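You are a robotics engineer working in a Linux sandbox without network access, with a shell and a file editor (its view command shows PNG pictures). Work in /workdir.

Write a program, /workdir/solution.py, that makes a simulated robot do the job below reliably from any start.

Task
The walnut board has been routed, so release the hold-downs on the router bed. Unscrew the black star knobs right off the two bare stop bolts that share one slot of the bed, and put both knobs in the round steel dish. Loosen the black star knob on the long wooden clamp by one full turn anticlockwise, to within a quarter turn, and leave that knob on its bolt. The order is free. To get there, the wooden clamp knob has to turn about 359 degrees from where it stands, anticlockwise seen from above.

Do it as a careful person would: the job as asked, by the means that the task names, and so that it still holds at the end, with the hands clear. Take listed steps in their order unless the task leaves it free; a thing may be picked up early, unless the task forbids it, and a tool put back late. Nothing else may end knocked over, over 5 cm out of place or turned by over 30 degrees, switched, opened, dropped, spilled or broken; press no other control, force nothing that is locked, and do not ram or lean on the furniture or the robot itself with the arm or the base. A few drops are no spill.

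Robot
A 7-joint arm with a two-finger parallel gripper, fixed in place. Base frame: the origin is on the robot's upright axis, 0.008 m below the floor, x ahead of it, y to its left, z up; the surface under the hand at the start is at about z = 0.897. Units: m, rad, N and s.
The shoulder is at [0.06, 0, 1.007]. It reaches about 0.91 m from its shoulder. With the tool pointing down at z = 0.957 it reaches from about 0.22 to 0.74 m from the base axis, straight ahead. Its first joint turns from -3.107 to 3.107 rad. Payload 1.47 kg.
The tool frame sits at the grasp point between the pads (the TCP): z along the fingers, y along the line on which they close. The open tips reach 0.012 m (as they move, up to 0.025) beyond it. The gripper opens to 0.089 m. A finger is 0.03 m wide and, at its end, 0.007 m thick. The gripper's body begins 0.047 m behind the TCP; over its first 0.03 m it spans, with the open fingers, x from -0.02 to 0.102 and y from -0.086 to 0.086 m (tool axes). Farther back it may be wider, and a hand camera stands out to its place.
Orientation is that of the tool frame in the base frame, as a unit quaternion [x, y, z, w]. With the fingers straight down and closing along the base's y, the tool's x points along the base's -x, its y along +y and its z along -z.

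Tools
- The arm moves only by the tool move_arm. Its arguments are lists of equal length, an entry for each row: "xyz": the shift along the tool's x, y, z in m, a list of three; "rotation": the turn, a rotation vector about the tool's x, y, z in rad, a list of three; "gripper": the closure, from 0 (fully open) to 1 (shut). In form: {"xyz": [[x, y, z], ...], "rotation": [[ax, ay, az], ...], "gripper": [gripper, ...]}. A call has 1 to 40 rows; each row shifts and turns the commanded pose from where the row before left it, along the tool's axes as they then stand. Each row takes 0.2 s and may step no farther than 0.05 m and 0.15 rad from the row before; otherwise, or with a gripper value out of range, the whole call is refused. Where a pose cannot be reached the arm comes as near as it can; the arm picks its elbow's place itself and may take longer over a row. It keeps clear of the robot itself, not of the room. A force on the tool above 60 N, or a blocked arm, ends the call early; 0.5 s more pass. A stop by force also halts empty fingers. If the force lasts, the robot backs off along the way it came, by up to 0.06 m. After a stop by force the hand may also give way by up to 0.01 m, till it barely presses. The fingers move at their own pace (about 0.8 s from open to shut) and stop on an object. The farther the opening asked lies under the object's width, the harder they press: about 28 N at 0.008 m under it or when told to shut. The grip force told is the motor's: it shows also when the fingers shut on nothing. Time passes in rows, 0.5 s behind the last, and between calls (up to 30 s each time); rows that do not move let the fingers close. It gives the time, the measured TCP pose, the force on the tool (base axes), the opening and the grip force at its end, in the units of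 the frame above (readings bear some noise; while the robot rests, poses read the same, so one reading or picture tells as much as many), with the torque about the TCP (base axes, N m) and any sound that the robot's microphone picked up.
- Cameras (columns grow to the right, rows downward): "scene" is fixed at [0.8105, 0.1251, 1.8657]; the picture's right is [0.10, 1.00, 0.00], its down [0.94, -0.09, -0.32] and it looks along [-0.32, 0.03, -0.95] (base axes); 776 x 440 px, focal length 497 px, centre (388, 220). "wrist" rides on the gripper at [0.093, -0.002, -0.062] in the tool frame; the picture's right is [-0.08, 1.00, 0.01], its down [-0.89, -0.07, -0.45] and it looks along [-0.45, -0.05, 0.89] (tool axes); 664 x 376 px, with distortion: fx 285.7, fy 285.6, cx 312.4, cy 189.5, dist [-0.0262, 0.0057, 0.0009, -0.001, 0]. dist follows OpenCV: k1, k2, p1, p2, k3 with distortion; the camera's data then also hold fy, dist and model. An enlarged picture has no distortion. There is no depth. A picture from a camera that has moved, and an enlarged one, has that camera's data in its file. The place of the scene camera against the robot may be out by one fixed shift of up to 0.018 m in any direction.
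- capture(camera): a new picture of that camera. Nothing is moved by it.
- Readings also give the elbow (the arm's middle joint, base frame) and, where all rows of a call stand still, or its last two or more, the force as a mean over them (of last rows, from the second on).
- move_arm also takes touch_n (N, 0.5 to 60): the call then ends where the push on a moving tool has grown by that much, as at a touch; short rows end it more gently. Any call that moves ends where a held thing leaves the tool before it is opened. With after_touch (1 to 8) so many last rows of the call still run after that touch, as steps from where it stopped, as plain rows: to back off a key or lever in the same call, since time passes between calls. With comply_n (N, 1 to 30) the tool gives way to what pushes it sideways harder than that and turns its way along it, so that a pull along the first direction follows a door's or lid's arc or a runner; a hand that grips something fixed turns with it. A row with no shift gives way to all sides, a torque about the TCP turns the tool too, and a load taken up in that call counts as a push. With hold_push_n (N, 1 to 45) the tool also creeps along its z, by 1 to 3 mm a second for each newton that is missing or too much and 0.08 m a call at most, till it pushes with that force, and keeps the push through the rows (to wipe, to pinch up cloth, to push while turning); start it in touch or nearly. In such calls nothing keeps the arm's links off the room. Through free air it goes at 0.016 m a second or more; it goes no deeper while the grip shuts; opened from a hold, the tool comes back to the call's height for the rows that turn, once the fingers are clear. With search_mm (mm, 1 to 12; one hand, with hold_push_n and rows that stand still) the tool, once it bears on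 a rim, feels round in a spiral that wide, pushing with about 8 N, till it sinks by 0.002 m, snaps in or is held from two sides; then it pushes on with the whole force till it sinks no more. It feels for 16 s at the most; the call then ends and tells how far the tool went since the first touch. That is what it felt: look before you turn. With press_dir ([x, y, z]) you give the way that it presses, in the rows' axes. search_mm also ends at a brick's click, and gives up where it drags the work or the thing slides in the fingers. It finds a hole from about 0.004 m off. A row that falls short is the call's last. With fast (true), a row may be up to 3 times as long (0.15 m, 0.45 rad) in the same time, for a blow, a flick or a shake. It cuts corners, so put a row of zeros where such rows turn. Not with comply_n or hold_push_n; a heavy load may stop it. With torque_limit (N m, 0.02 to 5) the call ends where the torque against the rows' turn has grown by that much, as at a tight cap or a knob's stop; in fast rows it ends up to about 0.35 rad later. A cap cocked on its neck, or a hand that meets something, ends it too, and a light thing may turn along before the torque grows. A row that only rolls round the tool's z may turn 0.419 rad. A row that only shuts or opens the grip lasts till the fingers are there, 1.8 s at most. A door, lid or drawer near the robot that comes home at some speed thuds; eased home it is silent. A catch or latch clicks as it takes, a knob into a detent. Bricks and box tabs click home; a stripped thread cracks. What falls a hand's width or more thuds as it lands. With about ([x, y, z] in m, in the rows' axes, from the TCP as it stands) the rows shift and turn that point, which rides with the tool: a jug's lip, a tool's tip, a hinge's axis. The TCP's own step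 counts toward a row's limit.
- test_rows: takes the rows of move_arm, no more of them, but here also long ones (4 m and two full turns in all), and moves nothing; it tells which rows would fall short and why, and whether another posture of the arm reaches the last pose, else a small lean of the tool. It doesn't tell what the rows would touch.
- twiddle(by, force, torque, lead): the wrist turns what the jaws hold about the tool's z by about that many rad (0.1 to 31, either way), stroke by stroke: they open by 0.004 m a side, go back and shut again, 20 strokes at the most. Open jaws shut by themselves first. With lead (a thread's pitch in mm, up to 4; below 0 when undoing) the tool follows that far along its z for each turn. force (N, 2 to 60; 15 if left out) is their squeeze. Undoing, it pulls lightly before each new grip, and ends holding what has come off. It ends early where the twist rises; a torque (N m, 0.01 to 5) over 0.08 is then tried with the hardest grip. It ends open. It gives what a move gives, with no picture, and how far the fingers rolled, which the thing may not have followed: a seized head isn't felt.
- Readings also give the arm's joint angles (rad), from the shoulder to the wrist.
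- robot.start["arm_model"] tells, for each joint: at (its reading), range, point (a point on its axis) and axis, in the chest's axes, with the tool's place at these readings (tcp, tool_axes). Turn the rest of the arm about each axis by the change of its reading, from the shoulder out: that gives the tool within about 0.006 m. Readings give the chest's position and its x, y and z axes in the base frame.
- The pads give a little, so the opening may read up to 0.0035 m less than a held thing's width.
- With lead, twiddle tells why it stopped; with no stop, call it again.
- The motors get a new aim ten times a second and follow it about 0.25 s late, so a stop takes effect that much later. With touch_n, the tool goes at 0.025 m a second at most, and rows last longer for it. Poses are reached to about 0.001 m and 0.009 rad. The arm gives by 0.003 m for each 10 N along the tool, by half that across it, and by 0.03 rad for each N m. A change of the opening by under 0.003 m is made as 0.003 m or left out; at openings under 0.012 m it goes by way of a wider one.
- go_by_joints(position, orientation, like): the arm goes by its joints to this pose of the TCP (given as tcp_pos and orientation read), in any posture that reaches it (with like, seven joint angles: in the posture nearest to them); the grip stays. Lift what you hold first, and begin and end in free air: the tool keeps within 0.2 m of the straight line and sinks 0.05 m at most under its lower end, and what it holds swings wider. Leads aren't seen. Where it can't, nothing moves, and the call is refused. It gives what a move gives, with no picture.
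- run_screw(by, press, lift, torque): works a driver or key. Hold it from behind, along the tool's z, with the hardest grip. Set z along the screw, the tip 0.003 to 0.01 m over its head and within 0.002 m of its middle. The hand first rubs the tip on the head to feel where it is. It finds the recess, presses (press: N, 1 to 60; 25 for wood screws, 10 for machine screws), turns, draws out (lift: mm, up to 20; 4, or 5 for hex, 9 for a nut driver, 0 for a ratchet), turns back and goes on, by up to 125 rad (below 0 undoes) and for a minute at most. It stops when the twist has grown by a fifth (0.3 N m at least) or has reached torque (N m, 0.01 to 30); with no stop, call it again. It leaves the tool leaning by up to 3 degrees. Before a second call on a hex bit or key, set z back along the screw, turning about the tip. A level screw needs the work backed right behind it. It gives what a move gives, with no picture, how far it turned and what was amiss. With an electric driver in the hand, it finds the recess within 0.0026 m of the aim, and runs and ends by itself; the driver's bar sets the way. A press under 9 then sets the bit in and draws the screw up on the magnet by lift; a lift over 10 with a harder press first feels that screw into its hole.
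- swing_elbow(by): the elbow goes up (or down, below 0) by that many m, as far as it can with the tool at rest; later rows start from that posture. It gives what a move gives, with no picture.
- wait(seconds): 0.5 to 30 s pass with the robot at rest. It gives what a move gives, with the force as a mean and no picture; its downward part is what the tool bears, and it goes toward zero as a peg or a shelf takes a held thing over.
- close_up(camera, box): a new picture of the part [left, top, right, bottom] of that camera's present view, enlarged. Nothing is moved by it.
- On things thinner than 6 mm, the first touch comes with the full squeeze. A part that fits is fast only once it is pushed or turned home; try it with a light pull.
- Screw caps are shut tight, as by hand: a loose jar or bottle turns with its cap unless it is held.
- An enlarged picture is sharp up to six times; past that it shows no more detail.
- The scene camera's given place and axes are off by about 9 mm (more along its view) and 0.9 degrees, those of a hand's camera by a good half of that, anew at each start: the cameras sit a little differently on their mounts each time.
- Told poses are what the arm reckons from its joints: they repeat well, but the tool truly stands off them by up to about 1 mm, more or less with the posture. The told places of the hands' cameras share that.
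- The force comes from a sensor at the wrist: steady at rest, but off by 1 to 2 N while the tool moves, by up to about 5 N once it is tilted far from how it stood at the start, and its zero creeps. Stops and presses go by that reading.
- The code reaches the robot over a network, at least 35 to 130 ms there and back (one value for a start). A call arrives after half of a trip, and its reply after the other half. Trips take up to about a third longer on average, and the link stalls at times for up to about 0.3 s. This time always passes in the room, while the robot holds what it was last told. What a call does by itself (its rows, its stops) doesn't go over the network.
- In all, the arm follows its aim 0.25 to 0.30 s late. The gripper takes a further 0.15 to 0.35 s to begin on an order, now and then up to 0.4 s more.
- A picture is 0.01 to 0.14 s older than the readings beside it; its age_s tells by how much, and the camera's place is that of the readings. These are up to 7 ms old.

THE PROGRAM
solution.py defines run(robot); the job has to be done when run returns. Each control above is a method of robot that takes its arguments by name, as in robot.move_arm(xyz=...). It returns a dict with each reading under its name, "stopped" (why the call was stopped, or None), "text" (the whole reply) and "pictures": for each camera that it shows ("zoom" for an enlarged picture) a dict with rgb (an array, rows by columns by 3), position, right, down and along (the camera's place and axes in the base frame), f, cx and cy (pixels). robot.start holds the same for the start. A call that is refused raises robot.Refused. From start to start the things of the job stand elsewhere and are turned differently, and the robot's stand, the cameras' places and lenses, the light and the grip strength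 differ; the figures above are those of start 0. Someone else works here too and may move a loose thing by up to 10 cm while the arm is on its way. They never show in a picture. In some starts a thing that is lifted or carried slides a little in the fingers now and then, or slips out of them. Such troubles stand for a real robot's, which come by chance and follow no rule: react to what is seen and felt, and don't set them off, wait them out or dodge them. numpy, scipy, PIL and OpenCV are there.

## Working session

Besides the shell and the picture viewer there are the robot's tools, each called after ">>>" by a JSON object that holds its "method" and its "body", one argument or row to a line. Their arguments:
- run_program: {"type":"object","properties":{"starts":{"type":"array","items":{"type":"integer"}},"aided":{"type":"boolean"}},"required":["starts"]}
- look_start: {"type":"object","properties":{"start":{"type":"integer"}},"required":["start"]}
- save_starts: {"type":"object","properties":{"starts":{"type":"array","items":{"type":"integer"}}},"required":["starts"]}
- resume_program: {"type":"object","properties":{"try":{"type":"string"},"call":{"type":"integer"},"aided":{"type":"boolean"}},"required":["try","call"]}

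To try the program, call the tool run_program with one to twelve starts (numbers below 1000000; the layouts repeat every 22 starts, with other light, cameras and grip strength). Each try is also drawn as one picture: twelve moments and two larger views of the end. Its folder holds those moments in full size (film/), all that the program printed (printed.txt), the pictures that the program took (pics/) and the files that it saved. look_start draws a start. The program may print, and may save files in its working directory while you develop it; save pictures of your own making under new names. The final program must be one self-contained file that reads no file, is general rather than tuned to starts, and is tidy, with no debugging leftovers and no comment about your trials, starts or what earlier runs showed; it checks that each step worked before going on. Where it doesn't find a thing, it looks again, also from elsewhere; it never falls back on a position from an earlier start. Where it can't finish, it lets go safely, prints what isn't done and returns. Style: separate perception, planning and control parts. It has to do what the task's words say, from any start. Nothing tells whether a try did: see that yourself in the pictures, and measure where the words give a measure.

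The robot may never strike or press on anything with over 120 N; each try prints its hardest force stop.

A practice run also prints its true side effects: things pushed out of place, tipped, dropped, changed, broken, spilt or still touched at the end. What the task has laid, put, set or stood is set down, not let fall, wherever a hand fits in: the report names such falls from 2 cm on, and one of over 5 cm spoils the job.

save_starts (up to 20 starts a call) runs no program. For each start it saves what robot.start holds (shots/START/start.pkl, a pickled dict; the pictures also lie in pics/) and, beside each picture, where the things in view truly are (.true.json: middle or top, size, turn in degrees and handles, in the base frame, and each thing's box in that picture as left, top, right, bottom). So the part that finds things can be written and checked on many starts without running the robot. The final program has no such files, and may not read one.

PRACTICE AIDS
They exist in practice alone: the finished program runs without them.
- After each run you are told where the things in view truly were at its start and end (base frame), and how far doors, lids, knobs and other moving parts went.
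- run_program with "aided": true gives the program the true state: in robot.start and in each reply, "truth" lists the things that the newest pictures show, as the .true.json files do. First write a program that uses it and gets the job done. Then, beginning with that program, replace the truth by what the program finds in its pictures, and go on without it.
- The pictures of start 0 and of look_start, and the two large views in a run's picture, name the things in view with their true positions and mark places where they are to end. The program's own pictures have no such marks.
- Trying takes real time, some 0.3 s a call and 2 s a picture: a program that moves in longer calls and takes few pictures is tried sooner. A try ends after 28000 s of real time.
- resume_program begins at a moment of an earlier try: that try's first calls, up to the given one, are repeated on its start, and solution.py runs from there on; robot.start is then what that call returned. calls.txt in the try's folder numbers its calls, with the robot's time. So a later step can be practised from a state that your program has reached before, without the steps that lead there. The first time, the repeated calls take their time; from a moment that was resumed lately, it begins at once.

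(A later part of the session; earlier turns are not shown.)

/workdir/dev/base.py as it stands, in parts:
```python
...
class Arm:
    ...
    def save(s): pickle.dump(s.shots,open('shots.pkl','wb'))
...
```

View /workdir/runs/032_start1022/film.png

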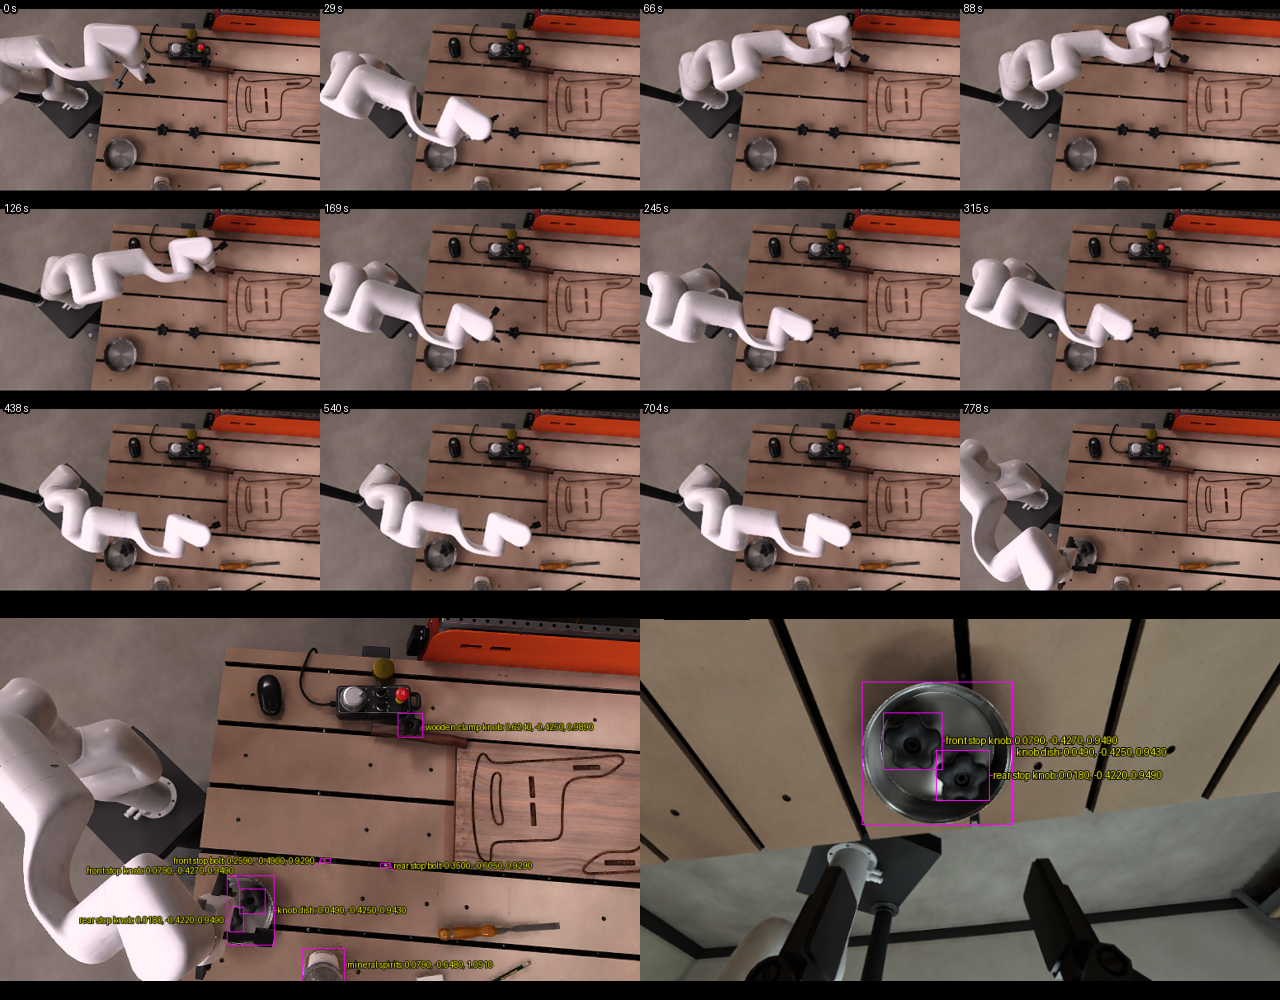

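View /workdir/runs/031_start1009/film.png

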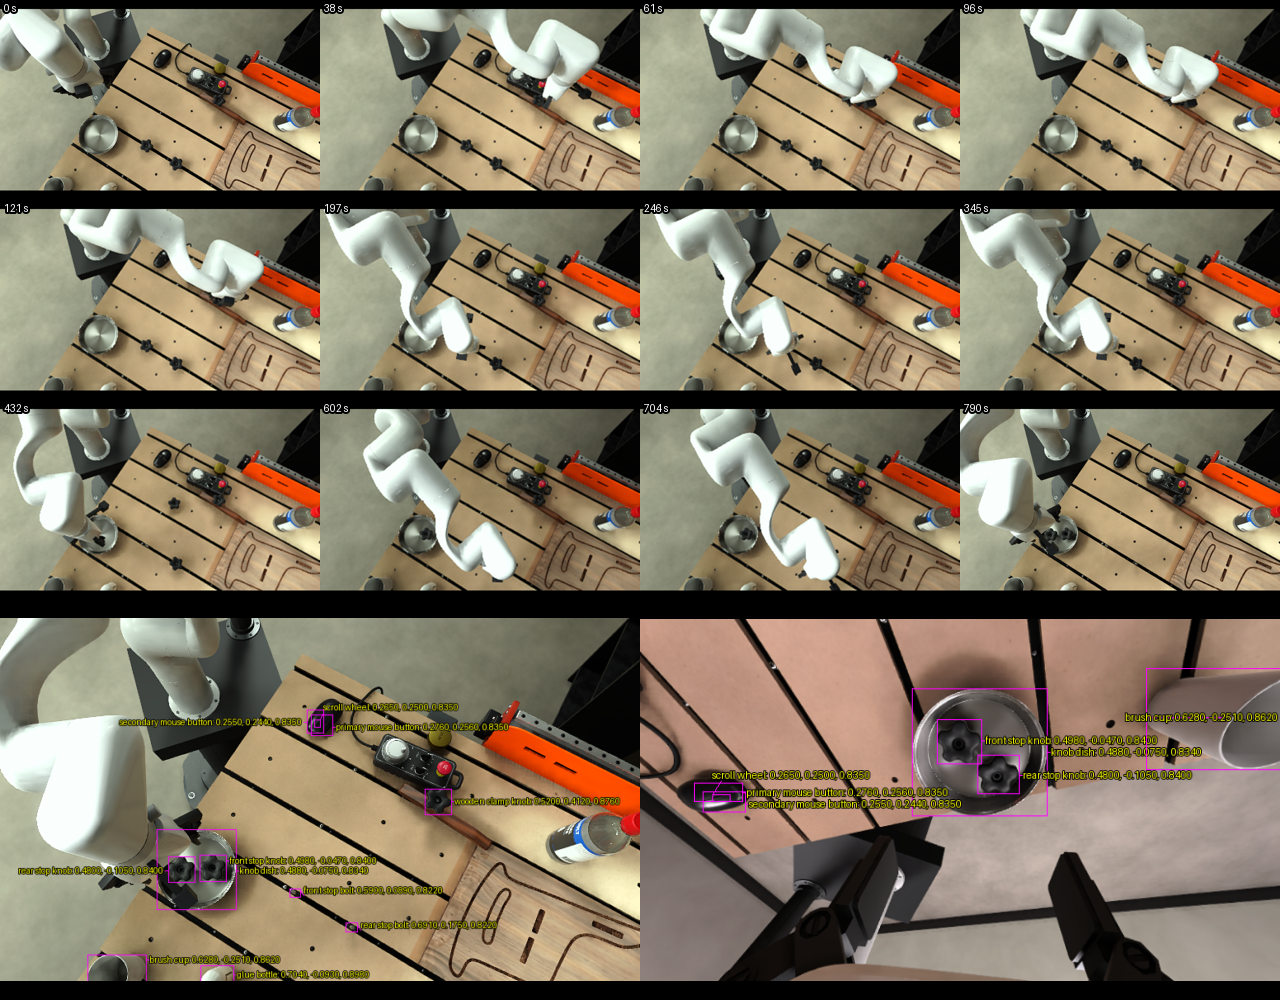

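```bash
cd /workdir; md5sum solution.py runs/032_start1022/solution.py runs/030_start1001/solution.py; grep -n "print(" solution.py; sed -n 1040,1207p solution.py; for d in runs/031_start1009 runs/031_start1010 runs/031_start1012 runs/030_start1001 runs/032_start1022; do echo $d; awk '$4!="move_arm"{printf "%s:%s ", int($2), substr($4,1,3)}' $d/calls.txt; echo; done
```

```text
b6e66000d6656a8070612006e0005a10  solution.py
b6e66000d6656a8070612006e0005a10  runs/032_start1022/solution.py
b6e66000d6656a8070612006e0005a10  runs/030_start1001/solution.py
1180:                print(f"Looking for the knob again: {trouble}.")
1197:            print(f"Not done: {what}: {trouble}.")
1207:            print("Done: the clamp is loosened by one turn and both stop knobs are in the dish.")

        places = [lost_at, layout.dish.centre, *(stop.centre for stop in layout.stops), turnover_spot(layout)]
        for height, place in product((0.12, 0.26), places):
            views = list(self.look_round(place, height))
            spots = dark_spots(views, at_height(place, layout.bed + KNOB_FOOT * radius), height + 0.05)
            for spot in islice(filter(possible, spots), 3):
                rough = best_near(views, spot, FAINT_MATCH)
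                knob = rough and best_near(self.look_round(rough.centre, 0.06, 0.06), rough.centre, FAIR_MATCH)
                if knob:
                    return knob
        raise Trouble("the knob is to be seen neither in the dish nor on the bed")

    # ---- turning knobs

    def stroke(self, knob, sector, most):
        """Grip the knob and turn it anticlockwise. Returns it as it should now stand."""
        (grip, *path), width = plan_stroke(knob, sector, most)
        self.arm.opening = width + 0.018
        self.arm.move(grip.raised(HOVER))
        if not self.arm.grip(grip, width):
            return knob
        self.arm.follow(path, torque_limit=1.5)
        turn = self.arm.pose.heading - grip.heading
        rise = THREAD_PITCH * knob.radius * turn / TURN
        return replace(knob, centre=knob.centre + rise * UP, phase=knob.phase + turn)

    def comes_off(self):
        """Try the gripped knob with a light pull. If it is free it stays lifted, clear of the thread."""
        arm = self.arm
        seated, height = arm.pose, arm.height
        arm.follow([seated.raised(LIGHT_PULL)], step=0.002)
        free = arm.gripping and arm.height - height > LIGHT_PULL / 2 and arm.reading["wrist_force"][2] > -5
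        if not free:
            arm.follow([seated])
        return free

    def release_and_check(self, expected):
        """Let go of a knob and see how it stands. It may have lagged behind the hand."""
        arm = self.arm
        was_gripped = arm.gripping
        arm.open_to(2 * expected.radius + 0.015)
        in_place = arm.follow([pulled_in(arm.pose.raised(HOVER))])
        found = fit_knob(arm.close_view(expected.centre), [expected], 0.01)
        if was_gripped and in_place and found and span(found.thing.centre - expected.centre) < 0.004:
            seen = replace(expected, phase=found.thing.phase)
        else:
            seen = self.measure(expected)
        lag = (expected.phase - seen.phase + 7 * DEG) % LOBE - 7 * DEG
        return replace(seen, phase=expected.phase - lag)

    def turn_knob(self, knob, angle, sweep, until_free=False):
        """Turn a knob anticlockwise in strokes of up to `sweep`, counting its turn on the knob itself."""
        sector = plan_sector(knob, self.layout.clamp_side, min(sweep + 38 * DEG, 150 * DEG))
        goal, stalls = knob.phase + angle, 0
        while knob.phase < goal - 8 * DEG:
            turned = self.stroke(knob, sector, min(sweep, goal - knob.phase))
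            if until_free and self.comes_off():
                return replace(turned, centre=turned.centre + LIGHT_PULL * UP)
            turned = self.release_and_check(turned)
            self.arm.lift_elbow()
            stalls += turned.phase < knob.phase + 5 * DEG
            if stalls > 3:
                raise Trouble("the knob does not turn")
            knob = turned
        return knob

    def loosen_clamp(self):
        self.turn_knob(self.measure(self.layout.clamp), TURN, 60 * DEG)

    # ---- carrying knobs

    def take(self, knob):
        """Get a knob into the hand, off its bolt or from wherever it lies."""
        arm, layout = self.arm, self.layout
        if layout.on_bolt(knob):
            knob = self.turn_knob(self.measure(knob), 10 * TURN, 2 * LOBE, until_free=True)
        else:
            grip, width = plan_pick(knob, layout, self.stowed, self.missed)
            self.missed.append(grip)
            arm.opening = width + 0.01
            self.approach(grip)
            arm.grip(grip, width if knob.flat else HUB_WIDTH * knob.radius)    # a tipped knob may rise on edge
        if not arm.gripping:
            raise Trouble("the knob did not come into the hand")
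        hold = Hold(knob, arm.pose)
        arm.move(arm.pose.raised(HOVER), step=0.005, touch_n=10)
        self.missed.clear()
        return hold

    def turn_over(self, hold):
        """Lay the held knob on the bare bed, a step nearer to standing upright."""
        goal = plan_turnover(hold, self.layout)
        self.approach(goal)
        if not self.arm.put_down(goal):
            raise Trouble("the knob found no footing on the bed")

    def stow(self, hold):
        """Carry the held knob to the dish and stand it on the floor."""
        arm, layout = self.arm, self.layout
        for _ in range(4):
            goal = plan_set_down(hold, layout, self.stowed)
            self.approach(goal)
            if not arm.gripping:
                raise Trouble("the knob slipped out")
            seen = spot_dishes(arm.view(), layout.dish.centre, 0.13, [layout.dish.radius], least=0.2)
            if seen and span(seen[0].thing.centre - layout.dish.centre) < 0.007 and arm.put_down(goal):
                return
            self.inspect_dish()
        raise Trouble("the knob found no footing in the dish")

    def knob_out_of_place(self, on_bolts):
        """The knob that has to be moved next for all that were taken off to stand in the dish, or None."""
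        layout, last_place = self.layout, self.arm.position
        self.arm.opening = FULL_OPENING
        self.inspect_dish()
        if len(self.stowed) < self.taken_off:
            stray = self.find_stray(last_place, on_bolts + self.stowed)
            if not layout.in_dish(stray.centre):
                return stray
            self.stowed.append(stray)
        for knob in sorted(self.stowed, key=lambda knob: -knob.centre[2]):
            if not stands_on(knob, layout.dish_floor) or on_bolts and not leaves_room(knob, layout.dish):
                self.stowed.remove(knob)
                return knob
        return None

    def clear_stop(self, index):
        """Bring the knob of a stop bolt into the dish, fetching and righting it if it goes astray."""
        if index == 0:
            self.inspect_dish()
        self.taken_off = len(self.stowed) + 1
        self.tidy(self.layout.stops[index], self.layout.stops[index + 1:])

    def tidy(self, knob, on_bolts):
        """Move this knob, and then any that is seen to be out of place, until none is."""
        for moves_left in range(16, 0, -1):
            try:
                hold = self.take(knob)
                (self.turn_over if knob.tip > 15 * DEG and moves_left > 2 else self.stow)(hold)
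            except Trouble as trouble:
                print(f"Looking for the knob again: {trouble}.")
                self.let_go()
            knob = self.knob_out_of_place(on_bolts)
            if knob is None:
                return
        raise Trouble("the knob did not end up standing in the dish")


def run(robot):
    job = Job(robot)

    def attempt(what, *steps):
        try:
            for step in steps:
                step()
            return True
        except (Trouble, robot.Refused) as trouble:
            print(f"Not done: {what}: {trouble}.")
            job.let_go()
            return False

    if attempt("releasing any of the hold-downs", job.survey, job.calibrate):
        done = [attempt("loosening the clamp's knob by one turn", job.loosen_clamp),
                attempt("putting the first stop knob in the dish", lambda: job.clear_stop(0)),
                attempt("putting the second stop knob in the dish", lambda: job.clear_stop(1))]
        job.let_go()
        if all(done):
            print("Done: the clamp is loosened by one turn and both stop knobs are in the dish.")
runs/031_start1009
7:go_ 7:cap 9:go_ 9:cap 12:go_ 12:cap 14:go_ 14:cap 20:clo 25:clo 26:clo 29:clo 32:clo 38:clo 43:clo 44:clo 47:clo 50:clo 62:clo 74:clo 86:clo 97:clo 109:clo 121:clo 127:cap 129:clo 132:clo 135:clo 154:clo 158:clo 160:clo 163:clo 166:clo 181:clo 182:swi 201:clo 219:clo 237:clo 256:clo 276:clo 294:clo 313:clo 314:swi 331:clo 348:clo 369:cap 380:cap 382:clo 385:clo 389:clo 426:swi 431:cap 433:clo 436:clo 440:clo 457:cap 460:cap 464:cap 475:clo 479:clo 482:clo 506:cap 517:cap 519:clo 522:clo 525:clo 542:clo 546:clo 548:clo 551:clo 554:clo 569:clo 571:swi 589:clo 607:clo 625:clo 643:clo 661:clo 679:clo 699:clo 717:clo 735:clo 756:cap 768:cap 770:clo 773:clo 776:clo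 
runs/031_start1010
7:go_ 7:cap 9:go_ 9:cap 11:go_ 11:cap 13:go_ 13:cap 15:go_ 15:cap 21:clo 26:clo 27:clo 30:clo 33:clo 38:clo 43:clo 44:clo 47:clo 50:clo 62:clo 74:clo 86:clo 97:clo 108:clo 120:clo 125:cap 127:clo 130:clo 133:clo 151:clo 156:clo 157:clo 160:clo 163:clo 177:clo 195:clo 213:clo 231:clo 248:clo 266:clo 284:clo 302:clo 320:clo 337:clo 356:cap 367:cap 369:clo 372:clo 375:clo 391:clo 395:clo 397:clo 400:clo 403:clo 418:clo 437:clo 456:clo 474:clo 492:clo 509:clo 510:swi 528:clo 546:clo 564:clo 583:clo 604:cap 614:cap 616:clo 619:clo 622:clo 
runs/031_start1012
7:go_ 7:cap 9:go_ 9:cap 11:go_ 11:cap 14:go_ 14:cap 20:clo 25:clo 26:clo 29:clo 32:clo 38:clo 43:clo 45:clo 47:clo 51:clo 62:clo 74:clo 85:clo 96:clo 108:clo 119:clo 125:cap 127:clo 131:clo 134:clo 153:clo 158:clo 159:clo 162:clo 165:clo 182:clo 201:clo 219:clo 238:clo 256:clo 274:clo 293:clo 311:clo 329:clo 347:clo 365:swi 368:cap 379:cap 381:clo 384:clo 387:clo 409:clo 412:clo 413:clo 415:clo 417:clo 431:clo 446:clo 461:clo 476:clo 491:clo 506:clo 521:clo 535:clo 550:clo 565:clo 580:clo 594:clo 609:clo 623:clo 638:clo 653:clo 668:clo 683:clo 698:clo 716:cap 725:swi 727:cap 729:clo 732:clo 736:clo 
runs/030_start1001
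9:cap 11:go_ 11:cap 13:go_ 13:cap 15:go_ 15:cap 17:go_ 17:cap 23:clo 28:clo 29:clo 32:clo 35:clo 41:clo 44:clo 45:clo 47:clo 49:clo 59:clo 70:clo 81:clo 91:clo 101:clo 113:clo 123:clo 128:cap 130:clo 133:clo 136:clo 154:clo 159:clo 160:clo 163:clo 166:clo 181:clo 182:swi 199:clo 217:clo 235:clo 253:clo 271:clo 289:clo 307:clo 326:clo 344:clo 364:cap 376:cap 378:clo 381:clo 384:clo 403:clo 406:clo 408:clo 410:clo 411:clo 426:clo 439:clo 440:swi 455:clo 469:clo 483:clo 498:clo 512:clo 526:clo 540:clo 555:clo 569:clo 583:clo 597:clo 599:swi 613:clo 627:clo 641:clo 655:clo 670:clo 684:clo 698:clo 715:cap 726:cap 728:clo 731:clo 734:clo 
runs/032_start1022
7:go_ 7:cap 10:cap 13:cap 15:go_ 16:cap 17:go_ 18:cap 24:clo 28:clo 30:clo 33:clo 36:clo 42:clo 45:clo 46:clo 48:clo 50:clo 61:clo 73:clo 83:clo 95:clo 106:clo 118:clo 129:clo 135:cap 137:clo 140:clo 143:clo 160:clo 164:clo 166:clo 169:clo 172:clo 187:clo 188:swi 207:clo 208:swi 226:clo 227:swi 245:clo 247:swi 265:clo 283:clo 301:clo 320:clo 338:clo 357:clo 377:cap 389:cap 391:clo 394:clo 397:clo 416:clo 419:clo 421:clo 423:clo 425:clo 439:clo 454:clo 469:clo 484:clo 485:swi 500:clo 515:clo 530:clo 545:clo 560:clo 574:clo 589:clo 604:clo 619:clo 634:clo 649:clo 663:clo 678:clo 694:clo 709:clo 724:clo 741:cap 753:cap 755:clo 758:clo 761:clo 
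```

```bash
cd /workdir; d=runs/031_start1009; awk '$2>345 && $2<436' $d/calls.txt | tr '\n' ';'; echo; ls $d/pics | grep png | sed -n 38,58p | tr '\n' ' '
python3 - <<'E'
import glob
from PIL import Image, ImageDraw
fs=sorted(glob.glob('/workdir/runs/031_start1009/pics/*.png'))
sel=fs[38:47]+fs[50:51]+fs[52:53]+fs[56:57]
W,H=440,300
m=Image.new('RGB',(W*4,H*3))
for i,f in enumerate(sel):
    im=Image.open(f).convert('RGB'); im.thumbnail((W,H)); ImageDraw.Draw(im).text((4,4),f.split('/')[-1],fill=(255,255,0))
    m.paste(im,((i%4)*W,(i//4)*H))
m.save('/tmp/m1009.png')
E
```

```text
181 345.7 s move_arm;182 347.2 s move_arm;183 348.4 s move_arm;184 348.5 s close_up;185 353.0 s move_arm;186 355.3 s move_arm;187 356.9 s move_arm;188 361.5 s move_arm;189 363.0 s move_arm;190 365.2 s move_arm;191 369.0 s move_arm;192 369.1 s capture;193 374.4 s move_arm;194 375.9 s move_arm;195 377.5 s move_arm;196 380.6 s move_arm;197 380.7 s capture;198 382.6 s move_arm;199 382.7 s close_up;200 385.7 s move_arm;201 385.8 s close_up;202 388.9 s move_arm;203 389.0 s close_up;204 405.1 s move_arm;205 408.2 s move_arm;206 409.9 s move_arm;207 412.1 s move_arm;208 416.9 s move_arm;209 422.4 s move_arm;210 423.4 s move_arm;211 425.3 s move_arm;212 426.4 s swing_elbow;213 431.6 s move_arm;214 431.7 s capture;215 433.6 s move_arm;216 433.7 s close_up;
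189_zoom.png 199_zoom.png 210_zoom.png 220_zoom.png 229_wrist.png 234_wrist.png 237_zoom.png 239_zoom.png 241_zoom.png 254_wrist.png 256_zoom.png 258_zoom.png 260_zoom.png 263_wrist.png 265_wrist.png 267_wrist.png 269_zoom.png 271_zoom.png 274_zoom.png 280_wrist.png 286_wrist.png 
```

View /tmp/m1009.png

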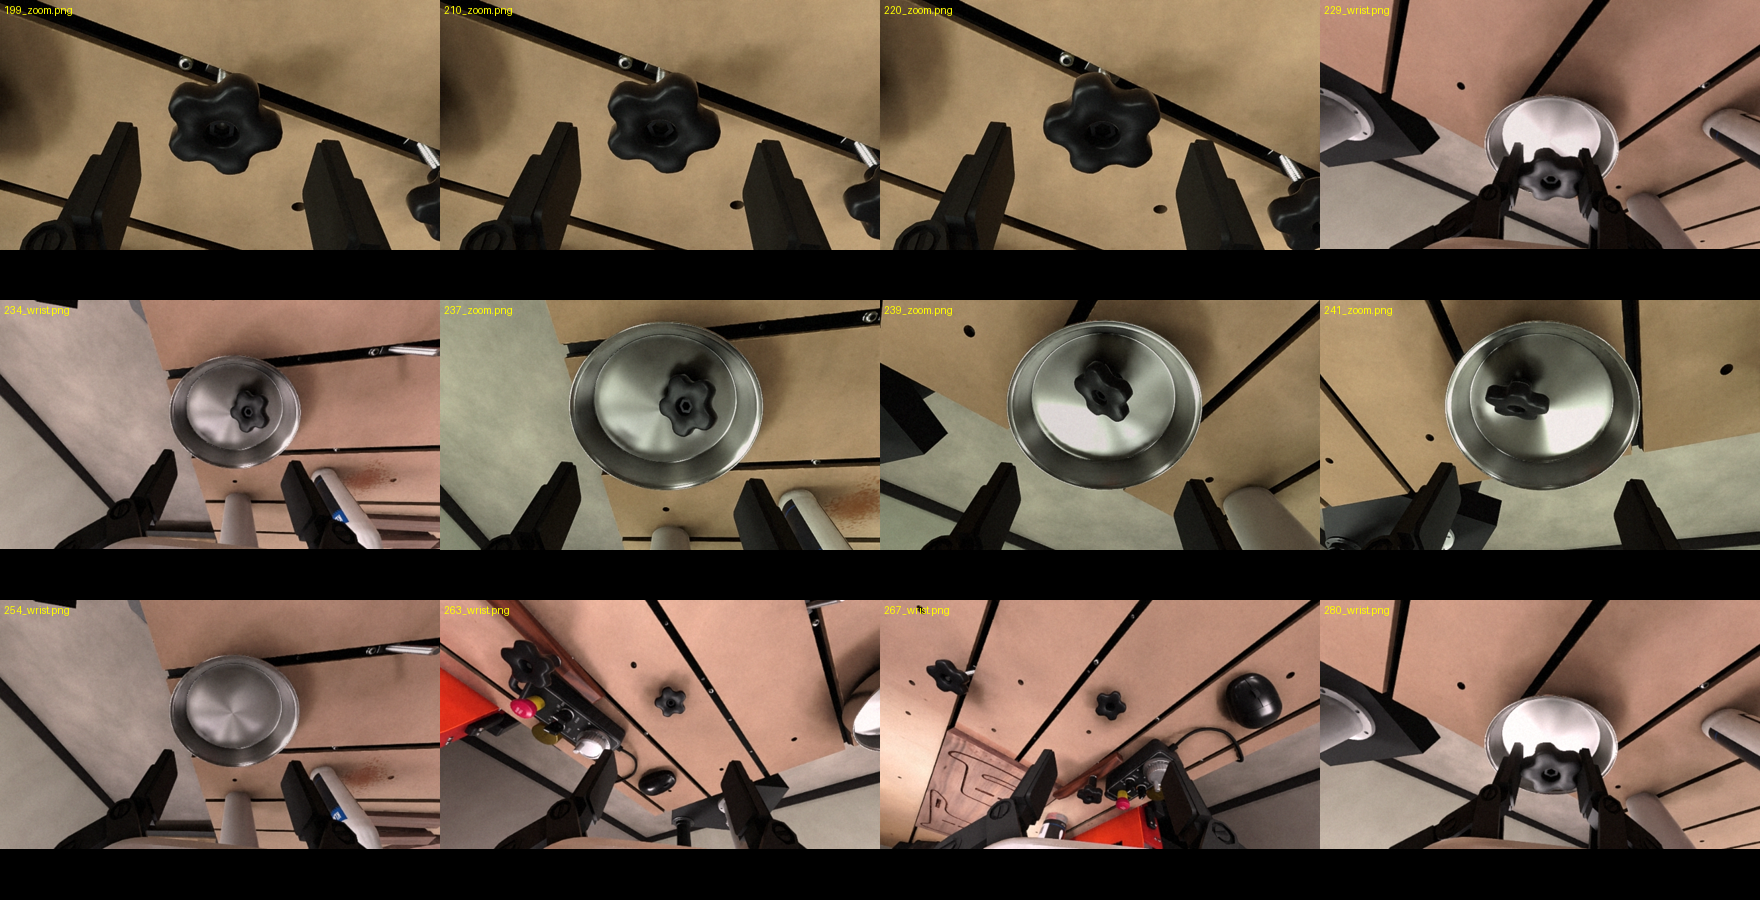

